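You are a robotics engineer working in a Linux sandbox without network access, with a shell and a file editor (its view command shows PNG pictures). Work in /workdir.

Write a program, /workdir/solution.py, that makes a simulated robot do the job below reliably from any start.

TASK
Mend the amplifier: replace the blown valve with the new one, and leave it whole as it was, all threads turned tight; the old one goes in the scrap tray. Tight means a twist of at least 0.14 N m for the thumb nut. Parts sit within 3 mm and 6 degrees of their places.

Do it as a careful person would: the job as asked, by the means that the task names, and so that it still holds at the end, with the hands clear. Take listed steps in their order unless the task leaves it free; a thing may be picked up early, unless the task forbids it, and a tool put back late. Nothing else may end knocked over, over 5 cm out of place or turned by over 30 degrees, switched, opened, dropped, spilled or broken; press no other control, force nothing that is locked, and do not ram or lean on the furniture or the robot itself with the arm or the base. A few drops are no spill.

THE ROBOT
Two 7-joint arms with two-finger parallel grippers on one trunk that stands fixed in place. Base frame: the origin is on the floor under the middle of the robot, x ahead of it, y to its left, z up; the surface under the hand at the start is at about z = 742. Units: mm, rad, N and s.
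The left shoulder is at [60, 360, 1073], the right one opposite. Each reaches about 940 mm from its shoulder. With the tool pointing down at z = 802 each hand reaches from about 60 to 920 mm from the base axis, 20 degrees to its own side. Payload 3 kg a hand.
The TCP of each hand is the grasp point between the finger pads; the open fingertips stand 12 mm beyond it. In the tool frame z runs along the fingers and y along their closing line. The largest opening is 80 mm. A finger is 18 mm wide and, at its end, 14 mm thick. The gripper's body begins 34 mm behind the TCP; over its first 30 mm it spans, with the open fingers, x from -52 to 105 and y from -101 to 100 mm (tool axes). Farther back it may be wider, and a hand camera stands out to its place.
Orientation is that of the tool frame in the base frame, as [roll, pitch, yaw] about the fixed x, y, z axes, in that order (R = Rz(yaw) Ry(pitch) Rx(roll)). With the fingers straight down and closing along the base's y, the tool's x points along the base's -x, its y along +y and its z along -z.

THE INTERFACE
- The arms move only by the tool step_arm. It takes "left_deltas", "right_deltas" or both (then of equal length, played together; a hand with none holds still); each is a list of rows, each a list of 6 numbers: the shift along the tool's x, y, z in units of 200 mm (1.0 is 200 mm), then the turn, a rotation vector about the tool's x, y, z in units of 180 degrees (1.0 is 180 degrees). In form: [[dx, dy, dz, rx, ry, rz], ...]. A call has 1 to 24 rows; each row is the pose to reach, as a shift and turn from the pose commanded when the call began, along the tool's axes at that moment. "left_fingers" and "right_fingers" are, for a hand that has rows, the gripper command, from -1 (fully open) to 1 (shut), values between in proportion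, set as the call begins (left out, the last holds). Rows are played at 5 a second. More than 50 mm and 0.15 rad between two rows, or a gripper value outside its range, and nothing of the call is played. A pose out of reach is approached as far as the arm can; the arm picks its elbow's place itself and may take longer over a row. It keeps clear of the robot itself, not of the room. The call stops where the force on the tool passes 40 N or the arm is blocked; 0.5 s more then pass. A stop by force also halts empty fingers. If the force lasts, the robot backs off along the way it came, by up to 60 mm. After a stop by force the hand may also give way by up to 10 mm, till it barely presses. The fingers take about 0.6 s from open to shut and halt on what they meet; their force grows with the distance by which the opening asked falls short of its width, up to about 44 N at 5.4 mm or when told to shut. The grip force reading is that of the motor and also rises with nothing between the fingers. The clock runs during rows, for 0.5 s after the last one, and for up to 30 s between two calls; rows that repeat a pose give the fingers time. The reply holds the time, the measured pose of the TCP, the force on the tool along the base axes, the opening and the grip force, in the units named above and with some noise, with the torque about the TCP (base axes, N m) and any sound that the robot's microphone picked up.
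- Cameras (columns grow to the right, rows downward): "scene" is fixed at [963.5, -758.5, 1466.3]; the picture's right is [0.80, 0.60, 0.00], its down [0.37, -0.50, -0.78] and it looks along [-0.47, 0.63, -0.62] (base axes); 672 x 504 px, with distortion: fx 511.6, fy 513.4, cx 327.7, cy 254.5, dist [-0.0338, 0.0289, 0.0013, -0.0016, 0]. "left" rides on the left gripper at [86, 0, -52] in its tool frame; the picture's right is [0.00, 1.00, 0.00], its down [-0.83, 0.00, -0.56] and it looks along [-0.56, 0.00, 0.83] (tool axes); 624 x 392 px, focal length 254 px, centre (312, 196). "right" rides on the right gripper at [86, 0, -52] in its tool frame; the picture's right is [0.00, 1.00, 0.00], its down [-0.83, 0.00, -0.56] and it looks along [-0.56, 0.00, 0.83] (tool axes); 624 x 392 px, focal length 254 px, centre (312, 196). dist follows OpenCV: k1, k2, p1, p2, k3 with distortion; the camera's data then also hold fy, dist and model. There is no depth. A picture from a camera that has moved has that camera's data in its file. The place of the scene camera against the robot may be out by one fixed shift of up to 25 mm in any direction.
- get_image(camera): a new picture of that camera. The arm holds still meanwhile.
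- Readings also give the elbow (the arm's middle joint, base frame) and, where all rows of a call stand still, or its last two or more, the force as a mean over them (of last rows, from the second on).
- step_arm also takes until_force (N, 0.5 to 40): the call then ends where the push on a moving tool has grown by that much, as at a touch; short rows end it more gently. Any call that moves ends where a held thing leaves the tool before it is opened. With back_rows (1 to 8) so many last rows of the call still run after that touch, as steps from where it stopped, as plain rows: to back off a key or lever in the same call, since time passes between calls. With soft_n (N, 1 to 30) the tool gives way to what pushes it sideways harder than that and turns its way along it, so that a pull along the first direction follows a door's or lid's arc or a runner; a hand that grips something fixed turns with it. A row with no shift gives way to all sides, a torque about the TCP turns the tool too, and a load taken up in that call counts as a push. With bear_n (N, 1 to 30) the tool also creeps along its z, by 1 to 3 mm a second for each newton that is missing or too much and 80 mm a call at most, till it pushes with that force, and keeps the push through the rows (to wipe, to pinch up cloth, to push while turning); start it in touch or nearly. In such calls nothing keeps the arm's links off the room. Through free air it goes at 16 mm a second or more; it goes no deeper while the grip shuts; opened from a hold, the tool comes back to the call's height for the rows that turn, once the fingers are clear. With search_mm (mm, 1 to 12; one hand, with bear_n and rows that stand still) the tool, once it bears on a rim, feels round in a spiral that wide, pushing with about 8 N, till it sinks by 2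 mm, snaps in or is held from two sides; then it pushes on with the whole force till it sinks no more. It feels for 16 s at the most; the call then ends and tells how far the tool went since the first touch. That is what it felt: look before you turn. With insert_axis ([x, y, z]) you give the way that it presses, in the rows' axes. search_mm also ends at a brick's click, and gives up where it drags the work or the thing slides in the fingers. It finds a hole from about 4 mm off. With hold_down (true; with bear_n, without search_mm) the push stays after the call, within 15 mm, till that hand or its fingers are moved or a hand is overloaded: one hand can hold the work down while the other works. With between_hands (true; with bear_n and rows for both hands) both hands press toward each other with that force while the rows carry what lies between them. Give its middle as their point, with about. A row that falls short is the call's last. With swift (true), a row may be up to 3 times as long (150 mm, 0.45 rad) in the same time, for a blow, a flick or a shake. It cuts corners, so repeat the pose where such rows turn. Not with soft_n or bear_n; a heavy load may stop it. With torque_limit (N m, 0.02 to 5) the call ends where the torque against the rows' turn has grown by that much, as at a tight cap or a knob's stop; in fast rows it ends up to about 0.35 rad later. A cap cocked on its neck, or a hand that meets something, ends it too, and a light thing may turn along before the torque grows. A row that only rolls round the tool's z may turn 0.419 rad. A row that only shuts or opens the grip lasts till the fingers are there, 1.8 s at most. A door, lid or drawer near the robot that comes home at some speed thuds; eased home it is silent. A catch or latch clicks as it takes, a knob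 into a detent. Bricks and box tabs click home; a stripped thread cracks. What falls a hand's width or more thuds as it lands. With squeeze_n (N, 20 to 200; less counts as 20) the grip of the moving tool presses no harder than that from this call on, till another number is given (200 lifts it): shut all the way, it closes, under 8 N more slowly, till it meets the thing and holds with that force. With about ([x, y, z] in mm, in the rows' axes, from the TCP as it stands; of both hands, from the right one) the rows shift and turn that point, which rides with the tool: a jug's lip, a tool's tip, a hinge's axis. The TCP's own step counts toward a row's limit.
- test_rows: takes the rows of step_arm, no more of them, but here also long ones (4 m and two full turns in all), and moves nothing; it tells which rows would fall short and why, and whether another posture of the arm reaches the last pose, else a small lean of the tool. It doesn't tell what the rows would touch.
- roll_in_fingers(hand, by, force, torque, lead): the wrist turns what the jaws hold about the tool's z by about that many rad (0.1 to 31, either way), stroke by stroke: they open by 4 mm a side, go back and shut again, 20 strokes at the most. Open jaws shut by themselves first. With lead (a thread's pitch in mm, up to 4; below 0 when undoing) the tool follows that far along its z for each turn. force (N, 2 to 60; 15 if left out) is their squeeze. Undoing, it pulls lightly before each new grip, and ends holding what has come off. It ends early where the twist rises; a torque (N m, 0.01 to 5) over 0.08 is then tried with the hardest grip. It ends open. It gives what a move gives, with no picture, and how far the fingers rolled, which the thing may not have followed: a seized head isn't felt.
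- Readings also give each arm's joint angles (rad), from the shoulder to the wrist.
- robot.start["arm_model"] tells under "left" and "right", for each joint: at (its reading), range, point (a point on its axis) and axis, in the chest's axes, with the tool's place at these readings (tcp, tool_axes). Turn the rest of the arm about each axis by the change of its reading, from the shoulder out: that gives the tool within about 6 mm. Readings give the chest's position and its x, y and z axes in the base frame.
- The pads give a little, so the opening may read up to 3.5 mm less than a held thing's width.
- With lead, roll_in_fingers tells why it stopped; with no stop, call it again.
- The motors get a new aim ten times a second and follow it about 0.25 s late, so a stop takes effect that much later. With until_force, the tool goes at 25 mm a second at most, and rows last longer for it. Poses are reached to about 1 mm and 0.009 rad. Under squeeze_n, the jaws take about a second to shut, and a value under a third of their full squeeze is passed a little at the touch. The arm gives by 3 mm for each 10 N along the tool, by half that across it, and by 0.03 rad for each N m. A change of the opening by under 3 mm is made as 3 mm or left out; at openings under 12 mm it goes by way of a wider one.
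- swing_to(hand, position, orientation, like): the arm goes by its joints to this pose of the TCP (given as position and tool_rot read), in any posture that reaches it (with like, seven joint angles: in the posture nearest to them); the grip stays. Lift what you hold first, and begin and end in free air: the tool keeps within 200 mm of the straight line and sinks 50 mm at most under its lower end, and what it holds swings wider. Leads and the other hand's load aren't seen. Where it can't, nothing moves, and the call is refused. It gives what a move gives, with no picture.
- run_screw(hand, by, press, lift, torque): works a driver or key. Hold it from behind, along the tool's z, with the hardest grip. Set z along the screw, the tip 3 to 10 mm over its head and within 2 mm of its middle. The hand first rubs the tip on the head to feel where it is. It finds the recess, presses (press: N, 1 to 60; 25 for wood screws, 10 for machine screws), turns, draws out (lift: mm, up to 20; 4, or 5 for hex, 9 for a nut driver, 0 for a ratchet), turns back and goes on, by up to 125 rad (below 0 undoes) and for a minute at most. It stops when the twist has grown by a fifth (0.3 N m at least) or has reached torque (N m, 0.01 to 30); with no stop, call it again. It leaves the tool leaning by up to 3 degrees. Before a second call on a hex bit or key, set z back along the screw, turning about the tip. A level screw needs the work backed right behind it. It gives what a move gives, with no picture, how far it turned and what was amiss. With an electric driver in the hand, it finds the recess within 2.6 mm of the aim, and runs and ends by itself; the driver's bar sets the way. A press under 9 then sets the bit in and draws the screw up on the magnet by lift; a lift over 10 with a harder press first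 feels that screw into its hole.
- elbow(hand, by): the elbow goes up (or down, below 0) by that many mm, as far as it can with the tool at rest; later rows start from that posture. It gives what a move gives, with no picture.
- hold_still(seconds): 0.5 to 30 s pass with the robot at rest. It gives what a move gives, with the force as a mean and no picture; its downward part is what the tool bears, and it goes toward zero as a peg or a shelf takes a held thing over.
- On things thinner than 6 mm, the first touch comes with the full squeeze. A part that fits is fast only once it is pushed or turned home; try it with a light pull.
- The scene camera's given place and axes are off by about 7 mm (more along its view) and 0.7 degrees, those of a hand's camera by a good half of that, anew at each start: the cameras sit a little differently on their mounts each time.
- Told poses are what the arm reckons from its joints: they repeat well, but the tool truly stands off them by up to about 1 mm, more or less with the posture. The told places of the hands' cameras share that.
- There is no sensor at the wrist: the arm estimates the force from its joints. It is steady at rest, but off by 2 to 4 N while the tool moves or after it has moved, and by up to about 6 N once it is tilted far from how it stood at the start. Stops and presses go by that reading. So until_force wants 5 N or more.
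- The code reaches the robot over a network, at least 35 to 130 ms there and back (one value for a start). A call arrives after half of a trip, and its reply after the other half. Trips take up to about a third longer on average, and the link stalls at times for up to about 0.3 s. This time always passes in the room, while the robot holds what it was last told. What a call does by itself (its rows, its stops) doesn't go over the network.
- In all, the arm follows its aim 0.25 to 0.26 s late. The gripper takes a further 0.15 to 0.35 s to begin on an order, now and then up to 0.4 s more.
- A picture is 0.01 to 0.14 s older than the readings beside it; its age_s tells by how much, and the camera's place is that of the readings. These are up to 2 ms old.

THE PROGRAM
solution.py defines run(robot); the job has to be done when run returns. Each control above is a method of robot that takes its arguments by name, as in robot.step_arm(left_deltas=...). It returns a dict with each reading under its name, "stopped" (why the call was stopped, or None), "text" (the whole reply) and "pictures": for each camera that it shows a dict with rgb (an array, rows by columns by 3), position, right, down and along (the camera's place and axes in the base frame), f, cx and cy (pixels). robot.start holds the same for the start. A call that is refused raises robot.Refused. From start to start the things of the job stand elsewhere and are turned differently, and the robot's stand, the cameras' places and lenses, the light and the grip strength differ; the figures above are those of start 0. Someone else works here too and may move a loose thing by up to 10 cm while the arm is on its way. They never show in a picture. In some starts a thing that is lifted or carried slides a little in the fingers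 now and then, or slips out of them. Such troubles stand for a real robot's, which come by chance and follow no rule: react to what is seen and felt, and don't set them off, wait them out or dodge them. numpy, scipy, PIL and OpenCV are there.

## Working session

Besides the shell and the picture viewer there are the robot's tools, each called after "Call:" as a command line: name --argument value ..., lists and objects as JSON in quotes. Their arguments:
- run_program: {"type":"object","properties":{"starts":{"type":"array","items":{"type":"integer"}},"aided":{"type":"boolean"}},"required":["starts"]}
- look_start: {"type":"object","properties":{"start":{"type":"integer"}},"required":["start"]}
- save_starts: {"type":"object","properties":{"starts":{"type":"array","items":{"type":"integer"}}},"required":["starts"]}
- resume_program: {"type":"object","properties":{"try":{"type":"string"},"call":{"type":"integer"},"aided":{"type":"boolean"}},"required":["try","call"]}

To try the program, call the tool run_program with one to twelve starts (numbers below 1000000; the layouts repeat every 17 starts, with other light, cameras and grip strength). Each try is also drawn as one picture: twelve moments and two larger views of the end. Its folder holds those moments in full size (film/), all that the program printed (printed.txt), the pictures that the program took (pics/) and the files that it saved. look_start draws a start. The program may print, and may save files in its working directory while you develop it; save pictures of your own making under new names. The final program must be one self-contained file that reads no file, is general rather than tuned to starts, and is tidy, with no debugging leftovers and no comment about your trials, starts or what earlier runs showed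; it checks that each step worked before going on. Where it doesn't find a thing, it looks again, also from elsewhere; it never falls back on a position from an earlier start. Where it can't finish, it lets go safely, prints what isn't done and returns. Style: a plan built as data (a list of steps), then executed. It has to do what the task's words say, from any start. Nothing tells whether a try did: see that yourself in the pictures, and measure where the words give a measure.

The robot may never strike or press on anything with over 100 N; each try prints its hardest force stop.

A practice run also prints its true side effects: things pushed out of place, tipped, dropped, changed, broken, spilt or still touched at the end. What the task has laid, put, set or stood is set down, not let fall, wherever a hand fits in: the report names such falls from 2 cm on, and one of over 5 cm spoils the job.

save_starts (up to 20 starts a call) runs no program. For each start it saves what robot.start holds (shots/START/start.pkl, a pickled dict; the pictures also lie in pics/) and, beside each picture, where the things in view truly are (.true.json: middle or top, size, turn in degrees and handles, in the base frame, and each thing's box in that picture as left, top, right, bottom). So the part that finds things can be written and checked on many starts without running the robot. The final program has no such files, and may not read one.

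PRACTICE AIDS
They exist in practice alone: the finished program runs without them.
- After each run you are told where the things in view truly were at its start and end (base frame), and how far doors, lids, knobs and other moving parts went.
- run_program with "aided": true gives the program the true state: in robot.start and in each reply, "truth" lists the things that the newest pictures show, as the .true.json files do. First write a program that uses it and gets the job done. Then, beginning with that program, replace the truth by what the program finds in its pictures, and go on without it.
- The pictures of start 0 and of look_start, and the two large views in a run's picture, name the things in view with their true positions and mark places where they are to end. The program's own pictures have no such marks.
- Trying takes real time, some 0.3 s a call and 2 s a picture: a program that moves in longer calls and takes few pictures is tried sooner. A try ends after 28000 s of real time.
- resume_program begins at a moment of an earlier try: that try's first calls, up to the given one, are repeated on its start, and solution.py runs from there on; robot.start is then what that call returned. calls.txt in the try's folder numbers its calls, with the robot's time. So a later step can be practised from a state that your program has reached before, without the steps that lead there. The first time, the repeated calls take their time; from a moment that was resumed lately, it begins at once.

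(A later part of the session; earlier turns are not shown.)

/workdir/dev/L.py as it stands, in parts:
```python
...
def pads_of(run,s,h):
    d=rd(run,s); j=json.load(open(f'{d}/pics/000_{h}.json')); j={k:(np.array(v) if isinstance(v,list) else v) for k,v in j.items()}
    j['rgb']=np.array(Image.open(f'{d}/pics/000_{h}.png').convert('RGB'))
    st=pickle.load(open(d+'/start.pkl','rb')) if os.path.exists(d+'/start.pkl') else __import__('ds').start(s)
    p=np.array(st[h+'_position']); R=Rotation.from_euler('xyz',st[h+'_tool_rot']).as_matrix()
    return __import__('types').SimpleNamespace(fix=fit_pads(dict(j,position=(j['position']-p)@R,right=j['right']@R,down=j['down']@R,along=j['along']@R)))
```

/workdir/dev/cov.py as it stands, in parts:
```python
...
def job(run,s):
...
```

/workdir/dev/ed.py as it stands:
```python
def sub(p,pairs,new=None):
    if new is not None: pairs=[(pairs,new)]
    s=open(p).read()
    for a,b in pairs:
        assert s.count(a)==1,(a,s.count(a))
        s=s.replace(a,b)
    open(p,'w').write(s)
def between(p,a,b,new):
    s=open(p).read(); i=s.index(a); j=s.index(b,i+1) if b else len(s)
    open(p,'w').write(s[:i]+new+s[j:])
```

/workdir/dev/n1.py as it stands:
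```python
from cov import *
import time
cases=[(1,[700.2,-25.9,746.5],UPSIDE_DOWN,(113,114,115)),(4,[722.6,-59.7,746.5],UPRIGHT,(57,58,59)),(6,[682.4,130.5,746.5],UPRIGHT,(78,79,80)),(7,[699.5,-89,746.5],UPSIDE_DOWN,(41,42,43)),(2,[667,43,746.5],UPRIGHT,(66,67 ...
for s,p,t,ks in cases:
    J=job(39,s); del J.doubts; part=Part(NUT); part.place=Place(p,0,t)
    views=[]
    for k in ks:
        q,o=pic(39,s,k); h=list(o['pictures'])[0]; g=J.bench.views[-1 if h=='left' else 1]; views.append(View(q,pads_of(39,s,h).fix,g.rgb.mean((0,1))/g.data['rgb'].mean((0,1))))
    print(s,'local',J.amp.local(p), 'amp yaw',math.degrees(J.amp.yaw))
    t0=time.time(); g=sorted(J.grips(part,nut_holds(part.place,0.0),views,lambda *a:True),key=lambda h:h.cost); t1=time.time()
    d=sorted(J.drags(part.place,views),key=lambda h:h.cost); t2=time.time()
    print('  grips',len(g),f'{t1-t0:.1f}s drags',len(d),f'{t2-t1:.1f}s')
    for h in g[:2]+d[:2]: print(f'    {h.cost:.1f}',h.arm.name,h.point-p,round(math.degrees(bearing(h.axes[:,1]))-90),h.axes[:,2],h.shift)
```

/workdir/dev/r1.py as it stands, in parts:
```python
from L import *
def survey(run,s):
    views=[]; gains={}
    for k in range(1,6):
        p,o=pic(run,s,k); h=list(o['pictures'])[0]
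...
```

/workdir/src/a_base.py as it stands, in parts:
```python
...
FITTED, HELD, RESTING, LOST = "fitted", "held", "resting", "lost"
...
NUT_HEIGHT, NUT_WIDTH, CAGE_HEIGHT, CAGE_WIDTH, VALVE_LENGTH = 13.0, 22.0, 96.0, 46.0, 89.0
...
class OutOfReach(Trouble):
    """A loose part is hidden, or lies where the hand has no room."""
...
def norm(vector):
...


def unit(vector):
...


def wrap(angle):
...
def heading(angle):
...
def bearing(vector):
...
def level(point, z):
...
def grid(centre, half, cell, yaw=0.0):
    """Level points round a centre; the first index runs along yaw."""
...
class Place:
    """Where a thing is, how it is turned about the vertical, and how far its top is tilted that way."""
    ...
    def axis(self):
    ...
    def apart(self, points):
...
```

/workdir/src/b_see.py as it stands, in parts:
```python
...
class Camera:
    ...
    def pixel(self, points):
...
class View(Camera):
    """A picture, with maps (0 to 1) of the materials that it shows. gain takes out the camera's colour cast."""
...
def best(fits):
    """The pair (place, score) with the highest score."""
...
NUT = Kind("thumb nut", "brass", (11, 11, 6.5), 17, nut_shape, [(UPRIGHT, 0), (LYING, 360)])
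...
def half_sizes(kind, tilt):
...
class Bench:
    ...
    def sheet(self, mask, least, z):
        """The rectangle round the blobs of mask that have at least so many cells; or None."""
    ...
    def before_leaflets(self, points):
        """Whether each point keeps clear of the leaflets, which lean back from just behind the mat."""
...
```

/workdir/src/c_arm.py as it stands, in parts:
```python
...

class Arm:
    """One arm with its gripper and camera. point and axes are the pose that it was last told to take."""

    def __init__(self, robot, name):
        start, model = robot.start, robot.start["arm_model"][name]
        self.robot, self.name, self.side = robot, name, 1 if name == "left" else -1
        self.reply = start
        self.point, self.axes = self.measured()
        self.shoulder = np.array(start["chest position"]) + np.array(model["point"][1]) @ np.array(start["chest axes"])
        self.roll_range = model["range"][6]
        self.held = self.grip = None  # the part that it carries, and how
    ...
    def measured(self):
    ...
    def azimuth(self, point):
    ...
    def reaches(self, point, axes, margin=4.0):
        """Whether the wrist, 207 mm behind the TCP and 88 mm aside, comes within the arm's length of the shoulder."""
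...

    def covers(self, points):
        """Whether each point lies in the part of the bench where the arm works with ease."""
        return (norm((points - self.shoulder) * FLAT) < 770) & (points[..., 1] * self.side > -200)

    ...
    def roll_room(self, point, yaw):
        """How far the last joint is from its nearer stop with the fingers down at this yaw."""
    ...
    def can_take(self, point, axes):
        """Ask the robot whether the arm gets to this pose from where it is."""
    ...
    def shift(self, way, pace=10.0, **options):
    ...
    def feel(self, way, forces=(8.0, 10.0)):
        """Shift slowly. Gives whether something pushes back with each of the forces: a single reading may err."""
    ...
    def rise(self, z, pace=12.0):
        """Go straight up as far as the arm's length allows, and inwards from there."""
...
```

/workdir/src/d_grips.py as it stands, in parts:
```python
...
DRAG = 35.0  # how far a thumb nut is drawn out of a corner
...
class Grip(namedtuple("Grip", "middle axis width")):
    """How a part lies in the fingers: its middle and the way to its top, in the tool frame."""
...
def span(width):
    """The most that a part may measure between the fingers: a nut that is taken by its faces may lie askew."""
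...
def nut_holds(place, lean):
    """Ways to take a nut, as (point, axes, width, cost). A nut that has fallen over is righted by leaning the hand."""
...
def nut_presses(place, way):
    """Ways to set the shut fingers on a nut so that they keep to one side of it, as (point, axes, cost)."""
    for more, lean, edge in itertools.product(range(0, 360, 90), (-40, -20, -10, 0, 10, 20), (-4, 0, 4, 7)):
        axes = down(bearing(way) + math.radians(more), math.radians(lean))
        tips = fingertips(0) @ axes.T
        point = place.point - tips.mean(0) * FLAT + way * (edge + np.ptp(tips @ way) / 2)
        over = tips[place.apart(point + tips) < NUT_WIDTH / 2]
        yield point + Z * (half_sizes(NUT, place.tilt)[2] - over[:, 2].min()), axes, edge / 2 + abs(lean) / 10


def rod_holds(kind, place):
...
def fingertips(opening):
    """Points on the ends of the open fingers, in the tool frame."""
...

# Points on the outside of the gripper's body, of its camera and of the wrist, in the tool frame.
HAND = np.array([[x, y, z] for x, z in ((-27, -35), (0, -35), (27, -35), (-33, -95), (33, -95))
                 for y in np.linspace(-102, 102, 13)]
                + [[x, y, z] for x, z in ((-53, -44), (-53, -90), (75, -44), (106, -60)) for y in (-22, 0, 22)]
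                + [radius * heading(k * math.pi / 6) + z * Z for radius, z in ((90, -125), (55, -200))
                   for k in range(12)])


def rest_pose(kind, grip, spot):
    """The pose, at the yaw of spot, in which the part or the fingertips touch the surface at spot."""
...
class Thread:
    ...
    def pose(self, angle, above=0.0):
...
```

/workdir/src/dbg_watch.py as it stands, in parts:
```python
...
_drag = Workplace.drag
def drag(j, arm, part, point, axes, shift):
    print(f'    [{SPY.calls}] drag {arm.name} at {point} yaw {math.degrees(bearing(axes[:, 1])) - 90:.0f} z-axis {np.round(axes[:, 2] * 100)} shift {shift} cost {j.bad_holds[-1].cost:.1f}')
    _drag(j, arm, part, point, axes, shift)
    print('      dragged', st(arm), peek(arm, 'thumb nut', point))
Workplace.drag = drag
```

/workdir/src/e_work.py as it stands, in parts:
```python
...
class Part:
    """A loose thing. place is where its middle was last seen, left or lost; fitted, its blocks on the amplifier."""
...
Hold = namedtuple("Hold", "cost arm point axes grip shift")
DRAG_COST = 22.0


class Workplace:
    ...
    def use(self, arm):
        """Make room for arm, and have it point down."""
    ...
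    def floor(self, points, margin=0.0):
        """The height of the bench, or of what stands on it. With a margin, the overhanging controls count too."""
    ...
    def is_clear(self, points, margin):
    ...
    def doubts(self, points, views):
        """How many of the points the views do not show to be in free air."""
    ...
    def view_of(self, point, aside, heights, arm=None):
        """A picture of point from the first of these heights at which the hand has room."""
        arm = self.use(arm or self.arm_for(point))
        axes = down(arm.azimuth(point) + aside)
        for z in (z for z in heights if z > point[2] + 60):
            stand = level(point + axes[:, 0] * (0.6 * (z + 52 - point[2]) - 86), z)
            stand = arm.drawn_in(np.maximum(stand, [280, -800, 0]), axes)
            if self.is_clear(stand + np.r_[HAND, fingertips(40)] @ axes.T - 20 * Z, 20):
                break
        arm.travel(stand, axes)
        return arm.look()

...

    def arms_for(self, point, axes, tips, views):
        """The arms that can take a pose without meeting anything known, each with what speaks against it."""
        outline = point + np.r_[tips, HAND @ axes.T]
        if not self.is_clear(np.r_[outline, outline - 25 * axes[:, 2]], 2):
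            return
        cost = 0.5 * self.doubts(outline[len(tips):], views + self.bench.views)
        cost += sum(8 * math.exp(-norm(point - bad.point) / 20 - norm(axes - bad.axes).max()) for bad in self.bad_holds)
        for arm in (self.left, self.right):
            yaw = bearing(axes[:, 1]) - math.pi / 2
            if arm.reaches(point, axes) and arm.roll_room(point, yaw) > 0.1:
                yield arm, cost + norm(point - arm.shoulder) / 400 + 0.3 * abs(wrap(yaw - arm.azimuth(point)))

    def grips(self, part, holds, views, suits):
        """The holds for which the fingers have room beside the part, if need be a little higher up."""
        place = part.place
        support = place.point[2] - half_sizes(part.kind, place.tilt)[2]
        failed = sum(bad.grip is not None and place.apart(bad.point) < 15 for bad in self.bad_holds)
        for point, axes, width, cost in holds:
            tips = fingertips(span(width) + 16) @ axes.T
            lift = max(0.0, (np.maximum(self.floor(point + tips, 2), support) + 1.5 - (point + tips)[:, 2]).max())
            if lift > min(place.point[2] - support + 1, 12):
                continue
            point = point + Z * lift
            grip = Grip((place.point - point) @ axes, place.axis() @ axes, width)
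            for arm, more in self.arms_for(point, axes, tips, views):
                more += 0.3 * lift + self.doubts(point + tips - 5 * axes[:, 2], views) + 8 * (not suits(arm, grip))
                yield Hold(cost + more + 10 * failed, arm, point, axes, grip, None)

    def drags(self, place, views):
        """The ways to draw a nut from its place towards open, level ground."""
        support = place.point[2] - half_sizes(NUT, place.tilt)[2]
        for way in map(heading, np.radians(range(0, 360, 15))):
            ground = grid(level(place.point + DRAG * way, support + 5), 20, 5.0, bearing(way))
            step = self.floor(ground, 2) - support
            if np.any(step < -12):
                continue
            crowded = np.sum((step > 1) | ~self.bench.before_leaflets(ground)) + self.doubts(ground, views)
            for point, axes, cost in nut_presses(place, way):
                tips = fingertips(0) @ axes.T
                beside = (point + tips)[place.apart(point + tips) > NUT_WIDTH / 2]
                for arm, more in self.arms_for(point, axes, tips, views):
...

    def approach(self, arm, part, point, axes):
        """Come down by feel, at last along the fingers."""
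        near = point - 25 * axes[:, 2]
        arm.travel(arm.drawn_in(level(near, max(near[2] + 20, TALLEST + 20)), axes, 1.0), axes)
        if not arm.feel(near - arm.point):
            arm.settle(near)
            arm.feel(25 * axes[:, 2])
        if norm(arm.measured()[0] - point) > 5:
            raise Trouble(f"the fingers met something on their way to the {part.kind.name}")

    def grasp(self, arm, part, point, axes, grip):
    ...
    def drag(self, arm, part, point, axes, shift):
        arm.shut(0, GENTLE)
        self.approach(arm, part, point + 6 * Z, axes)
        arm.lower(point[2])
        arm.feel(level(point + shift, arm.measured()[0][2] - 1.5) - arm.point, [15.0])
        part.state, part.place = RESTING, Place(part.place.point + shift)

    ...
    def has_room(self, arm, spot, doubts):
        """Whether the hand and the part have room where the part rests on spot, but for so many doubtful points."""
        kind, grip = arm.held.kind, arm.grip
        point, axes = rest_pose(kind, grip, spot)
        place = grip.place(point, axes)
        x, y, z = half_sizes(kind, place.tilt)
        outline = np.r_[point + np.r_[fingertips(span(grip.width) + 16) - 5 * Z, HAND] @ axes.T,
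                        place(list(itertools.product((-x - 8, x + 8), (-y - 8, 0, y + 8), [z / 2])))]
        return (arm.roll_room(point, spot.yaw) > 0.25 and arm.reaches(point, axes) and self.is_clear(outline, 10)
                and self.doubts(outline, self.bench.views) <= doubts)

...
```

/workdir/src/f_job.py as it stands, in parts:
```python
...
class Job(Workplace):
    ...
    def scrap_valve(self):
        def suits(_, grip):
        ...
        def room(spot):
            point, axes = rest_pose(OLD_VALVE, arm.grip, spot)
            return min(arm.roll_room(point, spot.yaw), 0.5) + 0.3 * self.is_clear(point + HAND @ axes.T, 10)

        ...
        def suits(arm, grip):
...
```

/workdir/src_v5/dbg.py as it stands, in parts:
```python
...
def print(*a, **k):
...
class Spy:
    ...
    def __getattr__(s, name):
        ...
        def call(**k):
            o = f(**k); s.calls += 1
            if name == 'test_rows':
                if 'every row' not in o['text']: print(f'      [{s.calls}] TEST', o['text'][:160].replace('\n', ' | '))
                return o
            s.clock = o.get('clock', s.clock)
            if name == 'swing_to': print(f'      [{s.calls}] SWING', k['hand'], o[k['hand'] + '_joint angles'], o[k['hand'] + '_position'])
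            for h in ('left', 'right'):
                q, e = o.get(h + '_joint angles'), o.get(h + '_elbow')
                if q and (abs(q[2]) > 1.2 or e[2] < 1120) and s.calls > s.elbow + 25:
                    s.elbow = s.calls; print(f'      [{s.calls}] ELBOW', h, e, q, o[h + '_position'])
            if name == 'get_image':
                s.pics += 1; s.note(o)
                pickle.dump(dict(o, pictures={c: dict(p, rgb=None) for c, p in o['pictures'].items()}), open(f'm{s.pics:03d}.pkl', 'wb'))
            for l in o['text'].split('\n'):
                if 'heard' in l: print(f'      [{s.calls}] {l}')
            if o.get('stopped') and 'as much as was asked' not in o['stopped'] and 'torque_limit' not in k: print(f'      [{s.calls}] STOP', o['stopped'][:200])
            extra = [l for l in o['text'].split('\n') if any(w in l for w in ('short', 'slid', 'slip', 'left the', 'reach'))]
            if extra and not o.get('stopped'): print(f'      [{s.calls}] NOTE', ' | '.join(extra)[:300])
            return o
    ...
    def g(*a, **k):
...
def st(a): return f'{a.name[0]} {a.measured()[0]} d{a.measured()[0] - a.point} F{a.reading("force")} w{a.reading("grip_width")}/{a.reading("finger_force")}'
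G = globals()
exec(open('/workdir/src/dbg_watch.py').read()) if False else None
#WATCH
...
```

Call:
resume_program --try "039_start7" --call 157 --aided true

```text
start 7: the program crashed; ended at 489 s after 147 calls; force stops 0; side effects: none; picture: runs/041_start7/film.png
truly, at the start (base frame, mm): valve amplifier middle [786.0, -107.0, 817.0], turned -107.0 degrees; valve cage middle [778.0, -159.0, 856.0], turned -107.0 degrees; new valve middle [373.0, -698.0, 765.0], turned 114.0 degrees; thumb nut middle [796.0, -99.0, 893.0], turned -107.0 degrees; thumb nut middle [760.0, -218.0, 893.0], turned -107.0 degrees; blown valve middle [778.0, -159.0, 842.0], turned -107.0 degrees; scrap tray top [485.0, -553.0, 754.0], turned 176.0 degrees; tailpiece middle [457.0, -45.0, 747.0], turned -90.0 degrees; finger guard middle [566.0, 29.0, 755.0], turned -90.0 degrees; pickup ring middle [447.0, 21.0, 744.0], turned -90.0 degrees; guard rest middle [567.0, 30.0, 747.0], turned -90.0 degrees; pickup ring middle [447.0, 97.0, 744.0], turned -90.0 degrees; covered pickup middle [335.0, 21.0, 753.0], turned -90.0 degrees; bridge middle [335.0, -40.0, 746.0], turned -90.0 degrees; pick tin middle [378.0, -205.0, 770.0], turned -90.0 degrees; orange duster middle [520.0, -218.0, 762.0], its own corners [[569.0, -186.0, 741.0], [595.0, -258.0, 743.0], [475.0, -188.0, 771.0], [455.0, -145.0, 741.0]], 20% lying open
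truly, at the end (base frame, mm): 
Traceback (most recent call last):
  File "solution.py", line 2058, in run
    _run2(r)
    ~~~~~^^^
  File "solution.py", line 2043, in run
    _run(SPY)
    ~~~~^^^^^
  File "solution.py", line 1894, in run
    if not carry_out(step, job, robot.Refused):
           ~~~~~~~~~^^^^^^^^^^^^^^^^^^^^^^^^^^
  File "solution.py", line 1884, in carry_out
    step.action(job, *step.arguments)
    ~~~~~~~~~~~^^^^^^^^^^^^^^^^^^^^^^
  File "solution.py", line 2036, in wrapped
    try: return step.action(job, *a)
                ~~~~~~~~~~~^^^^^^^^^
  File "solution.py", line 2075, in regain
    job.fetch(nut, lambda: job.take_nut(nut), job.suits_nut(nut))
    ~~~~~~~~~^^^^^^^^^^^^^^^^^^^^^^^^^^^^^^^^^^^^^^^^^^^^^^^^^^^^
  File "solution.py", line 1319, in fetch
    take_up()
    ~~~~~~~^^
  File "solution.py", line 2075, in <lambda>
    job.fetch(nut, lambda: job.take_nut(nut), job.suits_nut(nut))
                           ~~~~~~~~~~~~^^^^^
  File "solution.py", line 1577, in take_nut
    views = self.find(nut)
  File "solution.py", line 1226, in find
    views = self.examine(part, guess, [0] if self.bench.was_bare(guess) else [0, 4, 8, 14, 22], arm)
  File "solution.py", line 1958, in g
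    r = f(*a, **k); t = say(r, *a, **k)
  File "solution.py", line 1205, in examine
    views = [self.view_of(top, aside, [880, 930, CLEAR, 1060], arm) for aside in (-1.2, 0.0, 1.2)]
             ~~~~~~~~~~~~^^^^^^^^^^^^^^^^^^^^^^^^^^^^^^^^^^^^^^^^^^
  File "solution.py", line 1162, in view_of
    arm = self.use(arm or self.arm_for(point))
  File "solution.py", line 1132, in use
    arm.withdraw()
    ~~~~~~~~~~~~^^
  File "solution.py", line 862, in withdraw
    self.reply = self.robot.elbow(hand=self.name, by=300)
                 ~~~~~~~~~~~~~~~~^^^^^^^^^^^^^^^^^^^^^^^^
TypeError: 'int' object is not callable
```

```bash
cd /workdir && sed -i 's/s\.elbow/s.elbow_at/g' src/dbg.py && cut -c1-220 runs/041_start7/log.txt | sed -e 's/ cage \[.*//' | tail -32
```

```text
    [31 p9] sightings: thumb nut ((<[698.7 -95.1 751. ] 130.0 t90>, 0.93), (<[ 552.1 -180.1  751. ] 182.0 t90>, 0.51))
    [45 p12] fit_nut: (<[698.9 -88.5 753. ] 0.0 t180>, 0.82)
    [45 p12] fit_nut: (<[698.8 -89.1 753. ] 0.0 t180>, 0.83)
    [45 p12] fit_nut: (<[699.4 -89.7 753. ] 0.0 t180>, 0.90)
    [45 p12] fit_loose: thumb nut (<[699.4 -89.  746.5] 0.0 t180>, 0.90) floor 740.0 truth [([700.0, -89.0, 746.0], 92.0, 180)]
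    [45 p12] examine: thumb nut guess <[698.7 -95.1 751. ] 130.0 t90> -> <[699.4 -89.  746.5] 0.0 t180>
    [46] drag right at [692.5 -89.  764.8] yaw -0 z-axis [ 17.  -0. -98.] shift [-35.   0.   0.] cost 23.5
    [57 p12] lower: 0.1 r [692.9 -88.5 764.9] d[0.8 0.4 0. ] F[1.2, -0.2, 1.1] w0.0/0.0
      dragged r [658.4 -89.4 762.8] d[ 0.9 -0.4 -0.6] F[0.9, -0.6, -0.3] w0.0/0.0 [([700.0, -89.0, 746.0], 92.0, 180)]
    [75 p16] fit_loose: thumb nut (<[664.4 -89.  751. ] -10.0 t90>, 0.00) floor 740.0 truth [([700.0, -89.0, 746.0], 92.0, 180)]
    [75 p16] examine: thumb nut guess <[664.4 -89.  746.5] 0.0> -> None
    [85 p19] sightings: thumb nut ((<[695.2 -92.2 751. ] 70.0 t90>, 0.94))
    [85 p19] sightings: thumb nut ((<[697.  -85.4 751. ] 272.0 t90>, 0.93), (<[ 306.6 -269.3  751. ] 220.0 t90>, 0.77), (<[ 305.6 -268.5  751. ] 254.0 t90>, 0.77))
    [85 p19] sightings: thumb nut ((<[697.8 -94.3 751. ] 26.0 t90>, 0.95), (<[ 505.  -281.3  751. ] 320.0 t90>, 0.60), (<[ 549.5 -178.2  751. ] 170.0 t90>, 0.52))
    [99 p22] fit_nut: (<[699.3 -88.2 753. ] 0.0 t180>, 0.77)
    [99 p22] fit_nut: (<[698.6 -89.1 753. ] 0.0 t180>, 0.80)
    [99 p22] fit_nut: (<[699.6 -89.7 753. ] 0.0 t180>, 0.90)
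    [99 p22] fit_loose: thumb nut (<[699.7 -88.9 746.5] 0.0 t180>, 0.90) floor 740.0 truth [([700.0, -89.0, 746.0], 92.0, 180)]
    [99 p22] examine: thumb nut guess <[697.8 -94.3 751. ] 26.0 t90> -> <[699.7 -88.9 746.5] 0.0 t180>
    [100] drag right at [691.1 -88.9 764.3] yaw -180 z-axis [ 34.  -0. -94.] shift [-35.   0.   0.] cost 26.7
    [114 p22] lower: 0.6 r [691.1 -89.  764.9] d[-0.  -0.1  0. ] F[1.8, -0.2, 1.3] w0.0/0.0
      dragged r [656.  -89.1 763.1] d[-0.1 -0.2 -0.3] F[1.2, 0.0, -0.4] w0.0/0.1 -
    [133 p26] fit_loose: thumb nut (<[664.7 -88.9 751. ] -10.0 t90>, 0.00) floor 740.0 truth -
    [133 p26] examine: thumb nut guess <[664.7 -88.9 746.5] 0.0> -> None
      [141] ELBOW right [242.0, -450.9, 1327.9] [-0.862, 0.562, 1.288, 1.731, -0.562, 1.279, -1.077] [671.4, -237.9, 1080.2]
    [143 p29] sightings: thumb nut ((<[696.  -90.4 751. ] 248.0 t90>, 0.93))
    [143 p29] sightings: thumb nut ((<[697.3 -85.5 751. ] 274.0 t90>, 0.94), (<[ 306.5 -269.3  751. ] 220.0 t90>, 0.77), (<[ 305.5 -268.3  751. ] 254.0 t90>, 0.77))
    [143 p29] sightings: thumb nut ((<[697.5 -94.2 751. ] 26.0 t90>, 0.94), (<[ 507.5 -281.2  751. ] 304.0 t90>, 0.67), (<[ 550. -179.  751.] 170.0 t90>, 0.56))
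   !! TypeError 'int' object is not callable | withdraw:862 < use:1132 < view_of:1162 < examine:1205 < find:1226 < take_nut:1577
      l [ 379.6  471.4 1100.6] d[-0.4  1.4  0.6] F[0.6, -2.5, -1.6] w80.1/0.1 [0.086, -0.738, -0.361, 2.621, -0.255, 1.236, -0.099]
      r [ 671.3 -238.  1080. ] d[-0.9 -0.1  0. ] F[0.5, 0.1, 1.9] w0.0/0.0 [-0.862, 0.562, 1.286, 1.731, -0.562, 1.279, -1.072]
      truth {'thumb nut': [([700.0, -89.0, 746.0], 92.0, 180), ([760.0, -218.0, 893.0], -107.0, 0)], 'valve cage': [([778.0, -159.0, 856.0], -107.0, 0)], 'new valve': [([373.0, -698.0, 765.0], 114.0, 92)], 'blown valve':
```

```bash
cd /workdir/dev && python - <<'EOF'
from ed import *
sub('/workdir/src/e_work.py','''        arm.feel(level(point + shift, arm.measured()[0][2] - 1.5) - arm.point, [15.0])
''','''        arm.shift(-Z * 2.5)
        arm.feel(shift, [20.0])
''')
sub('/workdir/src/dbg_watch.py','''    _drag(j, arm, part, point, axes, shift)
''','''    feel = arm.feel
    def spy(way, *a):
        if way is shift: print('      pressing', st(arm))
        return feel(way, *a)
    arm.feel = spy
    try: _drag(j, arm, part, point, axes, shift)
    finally: del arm.feel
''')
EOF
python mk2.py 39:7 39:2 39:1 39:6 39:9 39:10
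```

```text
039_start7 6 regain (call 157, pic 16, t 266.3) q2 -0.361 0.276
039_start2 14 regain (call 506, pic 64, t 825.3) q2 -0.223 0.152
039_start1 12 regain (call 824, pic 88, t 1323.6) q2 0.15 0.291
039_start6 10 regain (call 425, pic 53, t 701.4) q2 -0.164 -0.243
039_start9 6 regain (call 166, pic 16, t 267.9) q2 -0.237 0.141
039_start10 8 regain (call 217, pic 25, t 329.0) q2 0.253 -0.14
```

Call:
resume_program --try "039_start7" --call 157 --aided true

```text
start 7: the program ran to its end; ended at 1000 s after 437 calls; force stops 0; side effects: none; picture: runs/042_start7/film.png
truly, at the start (base frame, mm): valve amplifier middle [786.0, -107.0, 817.0], turned -107.0 degrees; valve cage middle [778.0, -159.0, 856.0], turned -107.0 degrees; new valve middle [373.0, -698.0, 765.0], turned 114.0 degrees; thumb nut middle [796.0, -99.0, 893.0], turned -107.0 degrees; thumb nut middle [760.0, -218.0, 893.0], turned -107.0 degrees; blown valve middle [778.0, -159.0, 842.0], turned -107.0 degrees; scrap tray top [485.0, -553.0, 754.0], turned 176.0 degrees; tailpiece middle [457.0, -45.0, 747.0], turned -90.0 degrees; finger guard middle [566.0, 29.0, 755.0], turned -90.0 degrees; pickup ring middle [447.0, 21.0, 744.0], turned -90.0 degrees; guard rest middle [567.0, 30.0, 747.0], turned -90.0 degrees; pickup ring middle [447.0, 97.0, 744.0], turned -90.0 degrees; covered pickup middle [335.0, 21.0, 753.0], turned -90.0 degrees; bridge middle [335.0, -40.0, 746.0], turned -90.0 degrees; pick tin middle [378.0, -205.0, 770.0], turned -90.0 degrees; orange duster middle [520.0, -218.0, 762.0], its own corners [[569.0, -186.0, 741.0], [595.0, -258.0, 743.0], [475.0, -188.0, 771.0], [455.0, -145.0, 741.0]], 20% lying open
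truly, at the end (base frame, mm): valve amplifier middle [786.0, -107.0, 817.0], turned -107.0 degrees; valve cage middle [778.0, -159.0, 856.0], turned -107.0 degrees; new valve middle [373.0, -698.0, 765.0], turned 114.0 degrees; thumb nut middle [639.0, 36.0, 746.0], turned -59.0 degrees; thumb nut middle [760.0, -218.0, 893.0], turned -107.0 degrees; blown valve middle [778.0, -159.0, 842.0], turned -107.0 degrees; scrap tray top [485.0, -553.0, 754.0], turned 176.0 degrees; scrap tray middle [485.0, -553.0, 762.0], turned 176.0 degrees; polish bottle middle [370.0, -280.0, 792.0], turned -90.0 degrees; plywood job board middle [413.0, -590.0, 754.0], turned -92.0 degrees; fret oil bottle middle [301.0, -280.0, 783.0], turned -90.0 degrees; pick tin middle [378.0, -205.0, 770.0], turned -90.0 degrees; wax jar middle [301.0, -205.0, 765.0], turned -90.0 degrees; orange duster middle [520.0, -218.0, 762.0], its own corners [[569.0, -186.0, 741.0], [595.0, -258.0, 743.0], [475.0, -188.0, 771.0], [455.0, -145.0, 741.0]], 20% lying open
Trouble while I tried to regain: I cannot draw the thumb nut into the open.
Trouble while I tried to regain: I cannot draw the thumb nut into the open.
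The amplifier is mended.
```

```bash
cd /workdir && cat > dev/sh.sh <<'EOF'
#!/bin/bash
# sh.sh RUN... : short account of nut recoveries
for r in "$@"; do for d in /workdir/runs/${r}_start*; do echo "== $(basename $d)"; grep -E "THROWN|fit_loose|!!|grasp|drag|pressing|lower|ELBOW|SWING|STOP|NOTE|REGAINED|Stopped|END|touched" $d/log.txt | sed -e "s/'valve cage'.*//" -e 's/ | .*//' -e 's/thumb nut//' -e 's/  */ /g' | cut -c1-170; done; done
EOF
chmod +x dev/sh.sh; dev/sh.sh 042
```

```text
== 042_start7
 [45 p12] fit_loose: (<[699.5 -88.9 746.5] 0.0 t180>, 0.90) floor 740.0 truth [([700.0, -89.0, 746.0], 92.0, 180)]
 [46] drag right at [692.5 -88.9 764.8] yaw -0 z-axis [ 17. -0. -98.] shift [-35. 0. 0.] cost 23.5
 [60 p12] lower: 0.2 r [692.9 -88.6 765. ] d[0.4 0.3 0. ] F[0.9, -0.1, 0.6] w0.0/0.0
 pressing r [693.4 -88.5 764.9] d[0.9 0.4 2.4] F[-1.2, -1.1, 5.8] w0.0/0.1
 dragged r [658.2 -89.3 761.9] d[ 0.7 -0.4 -0.6] F[1.0, 0.7, 0.2] w0.0/0.0 -
 [79 p16] fit_loose: (<[664.5 -88.9 751. ] -10.0 t90>, 0.00) floor 740.0 truth -
 [103 p22] fit_loose: (<[699.6 -88.4 746.5] 0.0 t180>, 0.91) floor 740.0 truth -
 [104] drag right at [691. -88.4 764.3] yaw -180 z-axis [ 34. -0. -94.] shift [-35. 0. 0.] cost 26.7
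 [118 p22] lower: 0.2 r [690.5 -88.9 764.5] d[-0.5 -0.5 0. ] F[-0.3, -0.2, 1.0] w0.0/0.0
 pressing r [690.6 -88.9 764.4] d[-0.4 -0.5 2.4] F[-1.3, -1.4, 6.7] w0.0/0.0
 dragged r [655. -89.7 761.2] d[-1. -1.3 -0.8] F[1.2, 0.5, -0.5] w0.0/0.0 [([700.0, -89.0, 746.0], 92.0, 180)]
 [138 p26] fit_loose: (<[659.6 -93.4 751. ] 128.0 t90>, 0.00) floor 740.0 truth [([700.0, -89.0, 746.0], 92.0, 180)]
 [146] ELBOW right [245.1, -458.0, 1324.0] [-0.88, 0.592, 1.321, 1.731, -0.595, 1.293, -1.051] [670.4, -237.2, 1080.1]
 [149] NOTE right hand out of reach, approached as far as the arm can: row 1
 [151] SWING right [-0.171, -0.696, -0.138, 2.63, -0.096, 1.203, -0.246] [380.8, -469.6, 1099.6]
 [165 p32] fit_loose: (<[699.7 -88.6 746.5] 0.0 t180>, 0.90) floor 740.0 truth [([700.0, -89.0, 746.0], 92.0, 180)]
 [166] drag right at [694.1 -75.6 766.4] yaw 15 z-axis [ 17. 4. -98.] shift [-9.1 33.8 0. ] cost 30.2
 [175 p32] lower: -0.8 r [694.4 -75.8 765.6] d[ 0.4 -0.2 0. ] F[0.2, 0.4, 2.7] w0.0/0.0
 pressing r [694.5 -75.7 765.1] d[ 0.5 -0.1 2. ] F[-0.7, -0.1, 6.4] w0.0/0.1
 dragged r [685.5 -42.9 764.5] d[ 0.6 -1.1 1.4] F[1.2, -1.3, 5.9] w0.0/1.3 [([692.0, -59.0, 747.0], 93.0, 180)]
 [194 p36] fit_loose: (<[690.9 -58.2 746.5] 0.0 t180>, 0.92) floor 740.0 truth [([691.0, -59.0, 746.0], 93.0, 180)]
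 [197] drag left at [682.3 -53.2 765. ] yaw -120 z-axis [ 0. 0. -100.] shift [-30.3 17.5 0. ] cost 26.0
 [207 p36] lower: 0.3 l [683.3 -53.4 765.3] d[ 1.1 -0.3 0. ] F[-2.0, -2.3, -0.9] w0.0/0.1
 pressing l [682.9 -53.2 765.3] d[ 0.7 -0.1 2.5] F[-1.4, -2.3, 4.1] w0.0/0.0
 dragged l [653.2 -36.5 766.2] d[ 1.3 -0.9 3.4] F[1.1, -2.8, 4.0] w0.2/0.2 [([671.0, -47.0, 749.0], 92.0, 163)]
 !! OutOfReach I cannot draw the into the open
 [233 p43] fit_loose: (<[671.1 -46.9 746.5] 0.0 t180>, 0.89) floor 740.0 truth [([672.0, -47.0, 746.0], 93.0, 180)]
 [234] drag right at [664.1 -39.8 765. ] yaw 45 z-axis [ 0. 0. -100.] shift [-24.7 24.7 0. ] cost 24.6
 [247 p43] lower: 0.0 r [664.5 -39.4 765. ] d[0.1 0.4 0. ] F[0.6, 0.2, 1.9] w0.0/21.3
 pressing r [664.8 -39.3 764.9] d[0.4 0.5 2.4] F[-2.1, -1.0, 8.1] w0.0/20.8
 dragged r [640. -15. 765.8] d[0.3 0.1 3.3] F[2.0, -1.6, 8.8] w0.0/21.5 [([656.0, -29.0, 749.0], 92.0, 162)]
 [266 p47] fit_loose: (<[655.2 -29. 746.5] 0.0 t180>, 0.88) floor 740.0 truth [([656.0, -30.0, 746.0], 93.0, 180)]
 [267] NOTE right hand out of reach, approached as far as the arm can: row 1
 [270] drag left at [651.7 -25.5 765. ] yaw -45 z-axis [ 0. 0. -100.] shift [-24.7 24.7 0. ] cost 23.8
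 [280 p47] lower: 0.7 l [651.9 -25.5 765.7] d[0. 0. 0.] F[-2.2, -2.4, 0.0] w0.0/22.5
 pressing l [652. -25.6 765.7] d[ 0.1 -0.1 2.5] F[-3.5, -1.5, 3.6] w0.0/22.4
 dragged l [627.9 -1.6 765.2] d[ 0.7 -0.8 2. ] F[0.6, -4.5, 5.0] w0.0/22.4 [([638.0, -12.0, 747.0], 93.0, 180)]
 [300 p51] fit_loose: (<[637.2 -10.6 746.5] 0.0 t180>, 0.89) floor 740.0 truth [([638.0, -11.0, 746.0], 93.0, 180)]
 [301] drag right at [634.7 -6.2 765. ] yaw -240 z-axis [ 0. 0. -100.] shift [-17.5 30.3 0. ] cost 23.5
 [315 p51] lower: -0.4 r [635. -6.5 764.6] d[ 0.3 -0.3 0. ] F[1.0, 0.7, 1.7] w0.0/21.7
 pressing r [635. -6.4 764.6] d[ 0.3 -0.2 2.5] F[-0.5, -0.2, 5.9] w0.0/21.5
 dragged r [617.1 23.8 764.6] d[-0.1 -0.3 2.5] F[2.7, -1.7, 6.6] w0.0/21.7 [([626.0, 13.0, 747.0], 93.0, 180)]
 [334 p55] fit_loose: (<[625. 13.5 746.5] 0.0 t180>, 0.91) floor 740.0 truth [([626.0, 13.0, 746.0], 93.0, 180)]
 [337] SWING right [-0.169, -0.695, -0.14, 2.63, -0.096, 1.203, -0.243] [380.7, -470.1, 1099.3]
 [338] drag left at [627.6 23.1 765. ] yaw -15 z-axis [ 0. 0. -100.] shift [ 9.1 33.8 0. ] cost 22.6
 [351 p55] lower: 0.6 l [628.5 23.1 765.6] d[ 0.9 -0. 0. ] F[-0.5, 0.4, 0.5] w0.0/22.0
 pressing l [628.6 23. 765.6] d[ 1. -0.1 2.5] F[-1.8, 1.1, 4.0] w0.0/23.0
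 dragged l [637.4 56.8 762.6] d[ 0.7 -0.2 -0.5] F[-0.5, -2.8, -2.2] w0.0/22.7 [([633.0, 37.0, 750.0], 165.0, 90)]
 !! OutOfReach I cannot draw the into the open
 [377 p62] fit_loose: (<[632.6 36.9 751. ] 254.0 t90>, 0.93) floor 740.0 truth [([633.0, 37.0, 750.0], 165.0, 90)]
 [378] grasp right at [631.1 31.6 757.1] yaw 74 z-axis [ 14. 48. -87.] middle [-1.7 -0. 8. ] lean -60 w 22.0 cost (16.92)
 [394 p62] lower: 0.8 r [662.5 38.6 755.7] d[0.1 0.8 0. ] F[-0.4, 2.1, 0.2] w21.2/20.8
 [412 p65] fit_loose: (<[663. 36.9 746.5] 0.0>, 1.00) floor 740.0 truth [([663.0, 37.0, 746.0], -46.0, 0)]
 [413] grasp right at [663. 36.9 755.5] yaw -15 z-axis [ 0. 0. -100.] middle [0. 0. 9.] lean -0 w 22.0 cost (4.24)
REGAINED
 [432 p65] lower: -0.2 r [638.9 36. 755.3] d[-0.1 0. 0. ] F[2.2, 0.7, 1.2] w20.6/21.0
END 436 65 999.8
```

```bash
cd /workdir/dev && grep -n "HAND" ../src/[a-f]_*.py && python - <<'EOF'
from ed import *
sub('/workdir/src/d_grips.py',[
('''        over = tips[place.apart(point + tips) < NUT_WIDTH / 2]
        yield point + Z * (half_sizes(NUT, place.tilt)[2] - over[:, 2].min()), axes, edge / 2 + abs(lean) / 10
''','''        over = tips[place.apart(point + tips) < NUT_WIDTH / 2]
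        if axes[:, 2] @ way > -0.01:  # fingertips that slope against the way slide off
            yield point + Z * (half_sizes(NUT, place.tilt)[2] - over[:, 2].min()), axes, edge / 2 + abs(lean) / 10
'''),
('''# Points on the outside of the gripper's body, of its camera and of the wrist, in the tool frame.
HAND = np.array([[x, y, z] for x, z in ((-27, -35), (0, -35), (27, -35), (-33, -95), (33, -95))
                 for y in np.linspace(-102, 102, 13)]
                + [[x, y, z] for x, z in ((-53, -44), (-53, -90), (75, -44), (106, -60)) for y in (-22, 0, 22)]
                + [radius * heading(k * math.pi / 6) + z * Z for radius, z in ((90, -125), (55, -200))
                   for k in range(12)])


''','')])
sub('/workdir/src/c_arm.py',[
('''

class Arm:''','''
# Points on the outside of the gripper's body, of its camera and of the flange, in the tool frame.
RING = np.array([heading(k * math.pi / 6) for k in range(12)])
HAND = np.r_[[[x, y, z] for x, z in ((-27, -35), (0, -35), (27, -35), (-33, -95), (33, -95))
              for y in np.linspace(-102, 102, 13)],
             [[x, y, z] for x, z in ((-53, -44), (-53, -90), (75, -44), (106, -60)) for y in (-22, 0, 22)],
             RING * [55, 95, 0] - 125 * Z, RING * 55 - 200 * Z]


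class Arm:'''),
('''    def covers(self, points):''','''    def outline(self, point, axes):
        """Points on the outside of the hand and under the wrist, at this pose."""
        way = self.shoulder - point
        wrist = point - 207 * axes[:, 2] + 88 * unit(way - axes[:, 2] * (way @ axes[:, 2]))
        return np.r_[point + HAND @ axes.T, wrist + RING * 45 - 45 * Z]

    def covers(self, points):''')])
p='/workdir/src/e_work.py'
sub(p,[
('''self.is_clear(stand + np.r_[HAND, fingertips(40)] @ axes.T - 20 * Z, 20)''','''self.is_clear(np.r_[arm.outline(stand, axes), stand + fingertips(40) @ axes.T] - 20 * Z, 20)'''),
('''        outline = np.r_[point + np.r_[fingertips(span(grip.width) + 16) - 5 * Z, HAND] @ axes.T,
''','''        outline = np.r_[arm.outline(point, axes), point + (fingertips(span(grip.width) + 16) - 5 * Z) @ axes.T,
'''),
('DRAG_COST = 22.0\n',''),
('part.state, part.place = RESTING, Place(part.place.point + shift)','part.state, part.place = RESTING, Place(part.place.point + 0.6 * shift)'),
])
between(p,'    def arms_for(self','    def approach(self','''    def arms_for(self, point, axes, tips, views):
        """The arms that can take a pose without meeting anything known, each with what speaks against it."""
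        yaw = bearing(axes[:, 1]) - math.pi / 2
        cost = sum(8 * math.exp(-norm(point - bad.point) / 20 - norm(axes - bad.axes).max()) for bad in self.bad_holds)
        for arm in (self.left, self.right):
            outline = np.r_[tips, arm.outline(point, axes)]
            if (arm.reaches(point, axes) and arm.roll_room(point, yaw) > 0.1
                    and self.is_clear(np.r_[outline, outline - 25 * axes[:, 2]], 2)):
                strain = norm(point - arm.shoulder) / 400 + 0.3 * abs(wrap(yaw - arm.azimuth(point)))
                yield arm, cost + strain + 0.5 * self.doubts(outline[len(tips):], views + self.bench.views)

    def failures(self, place, gripping):
        """How many grips, or how many drags, have come to nothing at this place."""
        return sum(bool(bad.grip) == gripping and place.apart(bad.point) < 25 for bad in self.bad_holds)

    def grips(self, part, holds, views, suits):
        """The holds for which the fingers have room beside the part, if need be a little higher up."""
        place = part.place
        support = place.point[2] - half_sizes(part.kind, place.tilt)[2]
        for point, axes, width, cost in holds:
            tips = point + fingertips(span(width) + 16) @ axes.T
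            lift = max(0.0, (np.maximum(self.floor(tips, 2), support) + 1.5 - tips[:, 2]).max())
            if lift > min(place.point[2] - support + 1, 12):
                continue
            point, tips = point + Z * lift, tips + Z * lift
            grip = Grip((place.point - point) @ axes, place.axis() @ axes, width)
            cost += 0.3 * lift + 10 * self.failures(place, True)
            for arm, more in self.arms_for(point, axes, tips, views):
                more += self.doubts(tips - 5 * axes[:, 2], views) + 8 * (not suits(arm, grip))
                yield Hold(cost + more, arm, point, axes, grip, None)

    def drags(self, place, views, least):
        """The ways to draw a nut from its place towards open, level ground. They cost at least so much."""
        support = place.point[2] - half_sizes(NUT, place.tilt)[2]
        for way in map(heading, np.radians(range(0, 360, 15))):
            ground = grid(level(place.point + DRAG * way, support + 5), 20, 5.0, bearing(way))
            step = self.floor(ground, 2) - support
            if np.any(step < -12):
                continue
            crowded = np.sum((step > 1) | ~self.bench.before_leaflets(ground)) + self.doubts(ground, views)
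            for point, axes, cost in nut_presses(place, way):
                tips = point + fingertips(0) @ axes.T
                for arm, more in self.arms_for(point, axes, tips, views):
                    if self.is_clear(np.r_[tips, arm.outline(point, axes)] + DRAG * way, 2):
                        more += crowded / 4 + self.doubts(tips + 10 * Z, views)
                        yield Hold(least + cost + more, arm, point, axes, None, DRAG * way)

    def pick(self, part, holds, views, suits):
        """Take the part up by the hold that suits best. A nut that lies badly for that is drawn aside instead."""
        rated = list(self.grips(part, holds, views, suits))
        worth_a_drag = 20 + 6 * part.place.tilt + 10 * self.failures(part.place, False)
        if part.kind is NUT and all(hold.cost > worth_a_drag for hold in rated):
            rated += self.drags(part.place, views, worth_a_drag)
        rated.sort(key=lambda hold: hold.cost)
        hold = next((hold for hold in rated[:40] if self.use(hold.arm).can_take(hold.point, hold.axes)), None)
        if hold is None:
            raise OutOfReach(f"the hand has no room beside the {part.kind.name}")
        self.bad_holds.append(hold)
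        if hold.grip:
            self.grasp(hold.arm, part, hold.point, hold.axes, hold.grip)
            self.bad_holds.pop()
        else:
            self.drag(hold.arm, part, hold.point, hold.axes, hold.shift)
        hold.arm.rise(hold.point[2] + 30, 6.0)

''')
sub('/workdir/src/f_job.py','self.is_clear(point + HAND @ axes.T, 10)','self.is_clear(arm.outline(point, axes), 10)')
sub('/workdir/src/dbg.py','''            if name == 'swing_to':''','''            if name == 'elbow': print(f'      [{s.calls}] ELBOWUP', k['hand'], o[k['hand'] + '_elbow'], o[k['hand'] + '_joint angles'], o[k['hand'] + '_position'], o['text'][:200].replace('\\n', ' / '))
            if name == 'swing_to':''')
sub('n1.py','J.drags(part.place,views)','J.drags(part.place,views,20)')
EOF
python n1.py
```

```text
../src/d_grips.py:104:HAND = np.array([[x, y, z] for x, z in ((-27, -35), (0, -35), (27, -35), (-33, -95), (33, -95))
../src/e_work.py:86:            if self.is_clear(stand + np.r_[HAND, fingertips(40)] @ axes.T - 20 * Z, 20):
../src/e_work.py:152:        outline = point + np.r_[tips, HAND @ axes.T]
../src/e_work.py:192:                    if self.is_clear(point + DRAG * way + np.r_[tips, HAND @ axes.T], 2):
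../src/e_work.py:253:        outline = np.r_[point + np.r_[fingertips(span(grip.width) + 16) - 5 * Z, HAND] @ axes.T,
../src/f_job.py:327:            return min(arm.roll_room(point, spot.yaw), 0.5) + 0.3 * self.is_clear(point + HAND @ axes.T, 10)
1 local [ 120.52 -101.33  746.5 ] amp yaw -78.00000000000001
  grips 0 0.3s drags 94 2.0s
    25.6 right [-2.08 10.   19.88] 0 [ 0.17 -0.   -0.98] [ 0. 35.  0.]
    25.7 left [-2.08 10.   19.88] 0 [ 0.17 -0.   -0.98] [ 0. 35.  0.]
4 local [ 157.25 -108.37  746.5 ] amp yaw -79.5
  grips 0 0.7s drags 0 1.5s
6 local [ 17.59 -93.71 746.5 ] amp yaw -82.5
  grips 14 0.3s drags 180 2.0s
    30.0 left [-3.03 -2.04 14.58] -160 [ 0.43  0.29 -0.85] None
    30.4 right [-3.03 -2.04 14.58] -160 [ 0.43  0.29 -0.85] None
    24.4 left [-5.   0.  18.5] 0 [ 0.  0. -1.] [-35.   0.   0.]
    24.8 right [-5.   0.  18.5] 0 [ 0.  0. -1.] [-35.   0.   0.]
7 local [-46.37 -92.93 746.5 ] amp yaw -106.5
  grips 0 0.3s drags 67 1.8s
    24.1 right [-4.83  1.29 18.5 ] -15 [ 0.  0. -1.] [-33.81   9.06   0.  ]
    24.2 left [-4.83  1.29 18.5 ] -15 [ 0.  0. -1.] [-33.81   9.06   0.  ]
2 local [-10.89 -85.09 746.5 ] amp yaw -124.49999999999999
  grips 0 0.2s drags 8 1.8s
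    31.4 left [-11.26   6.5   18.5 ] -30 [ 0.  0. -1.] [-30.31  17.5    0.  ]
    31.8 right [-11.26   6.5   18.5 ] -30 [ 0.  0. -1.] [-30.31  17.5    0.  ]
9 local [-157.88 -140.58  746.5 ] amp yaw -79.00000000000001
  grips 264 1.3s drags 784 3.9s
    5.4 left [-1.28  1.28  8.92] -45 [ 0.18 -0.18 -0.97] None
    5.9 right [-1.28  1.28  8.92] -45 [ 0.18 -0.18 -0.97] None
    23.9 right [  1.45 -10.71  20.85] 30 [ 0.3   0.17 -0.94] [ 17.5  -30.31   0.  ]
    24.1 left [  1.45 -10.71  20.85] 30 [ 0.3   0.17 -0.94] [ 17.5  -30.31   0.  ]
```

```bash
cd /workdir/dev && python - <<'EOF'
from ed import *
sub('/workdir/src/e_work.py','''                more += self.doubts(tips - 5 * axes[:, 2], views) + 8 * (not suits(arm, grip))
                yield Hold(cost + more, arm, point, axes, grip, None)''','''                more += max(self.doubts(tips - back * axes[:, 2], views) for back in (5, 12, 19))
                yield Hold(cost + more + 8 * (not suits(arm, grip)), arm, point, axes, grip, None)''')
EOF
python n1.py | tail -6; python mk2.py 39:7 39:2 39:1 39:6 39:9 39:10 >/dev/null
```

```text
9 local [-157.88 -140.58  746.5 ] amp yaw -79.00000000000001
  grips 264 1.4s drags 784 3.6s
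    5.4 left [-1.28  1.28  8.92] -45 [ 0.18 -0.18 -0.97] None
    5.9 right [-1.28  1.28  8.92] -45 [ 0.18 -0.18 -0.97] None
    23.9 right [  1.45 -10.71  20.85] 30 [ 0.3   0.17 -0.94] [ 17.5  -30.31   0.  ]
    24.1 left [  1.45 -10.71  20.85] 30 [ 0.3   0.17 -0.94] [ 17.5  -30.31   0.  ]
```

```bash
cd /workdir/dev && cat > n5.py <<'EOF'
from cov import *
s=9; J=job(39,s); del J.doubts; ims=[]; p=np.array([626.6,25.7,746.5])
part=Part(NUT); part.place=Place(p,0,0); views=[]
for k in (31,32,33):
    q,o=pic(39,s,k); h=list(o['pictures'])[0]; g=J.bench.views[-1 if h=='left' else 1]; v=View(q,pads_of(39,s,h).fix,g.rgb.mean((0,1))/g.data['rgb'].mean((0,1))); views.append(v)
hold=min(J.grips(part,nut_holds(part.place,0.0),views,lambda *a:True),key=lambda h:h.cost)
for v in views:
    im=v.rgb.clip(0,255).copy(); im[v.table>.5]=im[v.table>.5]*.7+[0,0,60]
    c=v.pixel(p).astype(int); x0,y0=max(c[0]-80,0),max(c[1]-60,0); im=cv2.resize(im[y0:y0+120,x0:x0+160],None,fx=3,fy=3)
    for back,col in ((5,(255,0,0)),(12,(0,255,0))):
        for t in hold.point+fingertips(38)@hold.axes.T-back*hold.axes[:,2]: cv2.circle(im,tuple(((v.pixel(t)-[x0,y0])*3).astype(int).tolist()),2,col,-1)
    ims.append(im)
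sheet(ims,3)
EOF
python n5.py
```

```text
(no output)
```

View /workdir/v/a.png

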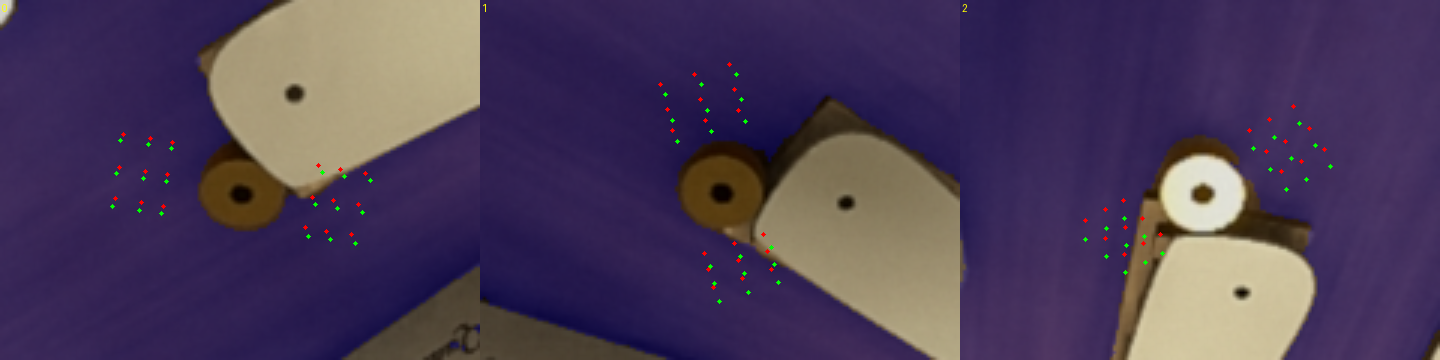

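```bash
cd /workdir/dev && python - <<'EOF'
from ed import *
sub('/workdir/src/e_work.py','''more += max(self.doubts(tips - back * axes[:, 2], views) for back in (5, 12, 19))''','''more += 4 * math.sqrt(max(self.doubts(tips - back * axes[:, 2], views) for back in (5, 12, 19)))''')
EOF
python n1.py | tail -6; python mk2.py 39:7 39:2 39:1 39:6 39:9 39:10 >/dev/null
```

```text
9 local [-157.88 -140.58  746.5 ] amp yaw -79.00000000000001
  grips 264 1.4s drags 784 4.0s
    9.1 left [-1.28  1.28  8.92] -45 [ 0.18 -0.18 -0.97] None
    9.5 right [-1.28  1.28  8.92] -45 [ 0.18 -0.18 -0.97] None
    23.9 right [  1.45 -10.71  20.85] 30 [ 0.3   0.17 -0.94] [ 17.5  -30.31   0.  ]
    24.1 left [  1.45 -10.71  20.85] 30 [ 0.3   0.17 -0.94] [ 17.5  -30.31   0.  ]
```

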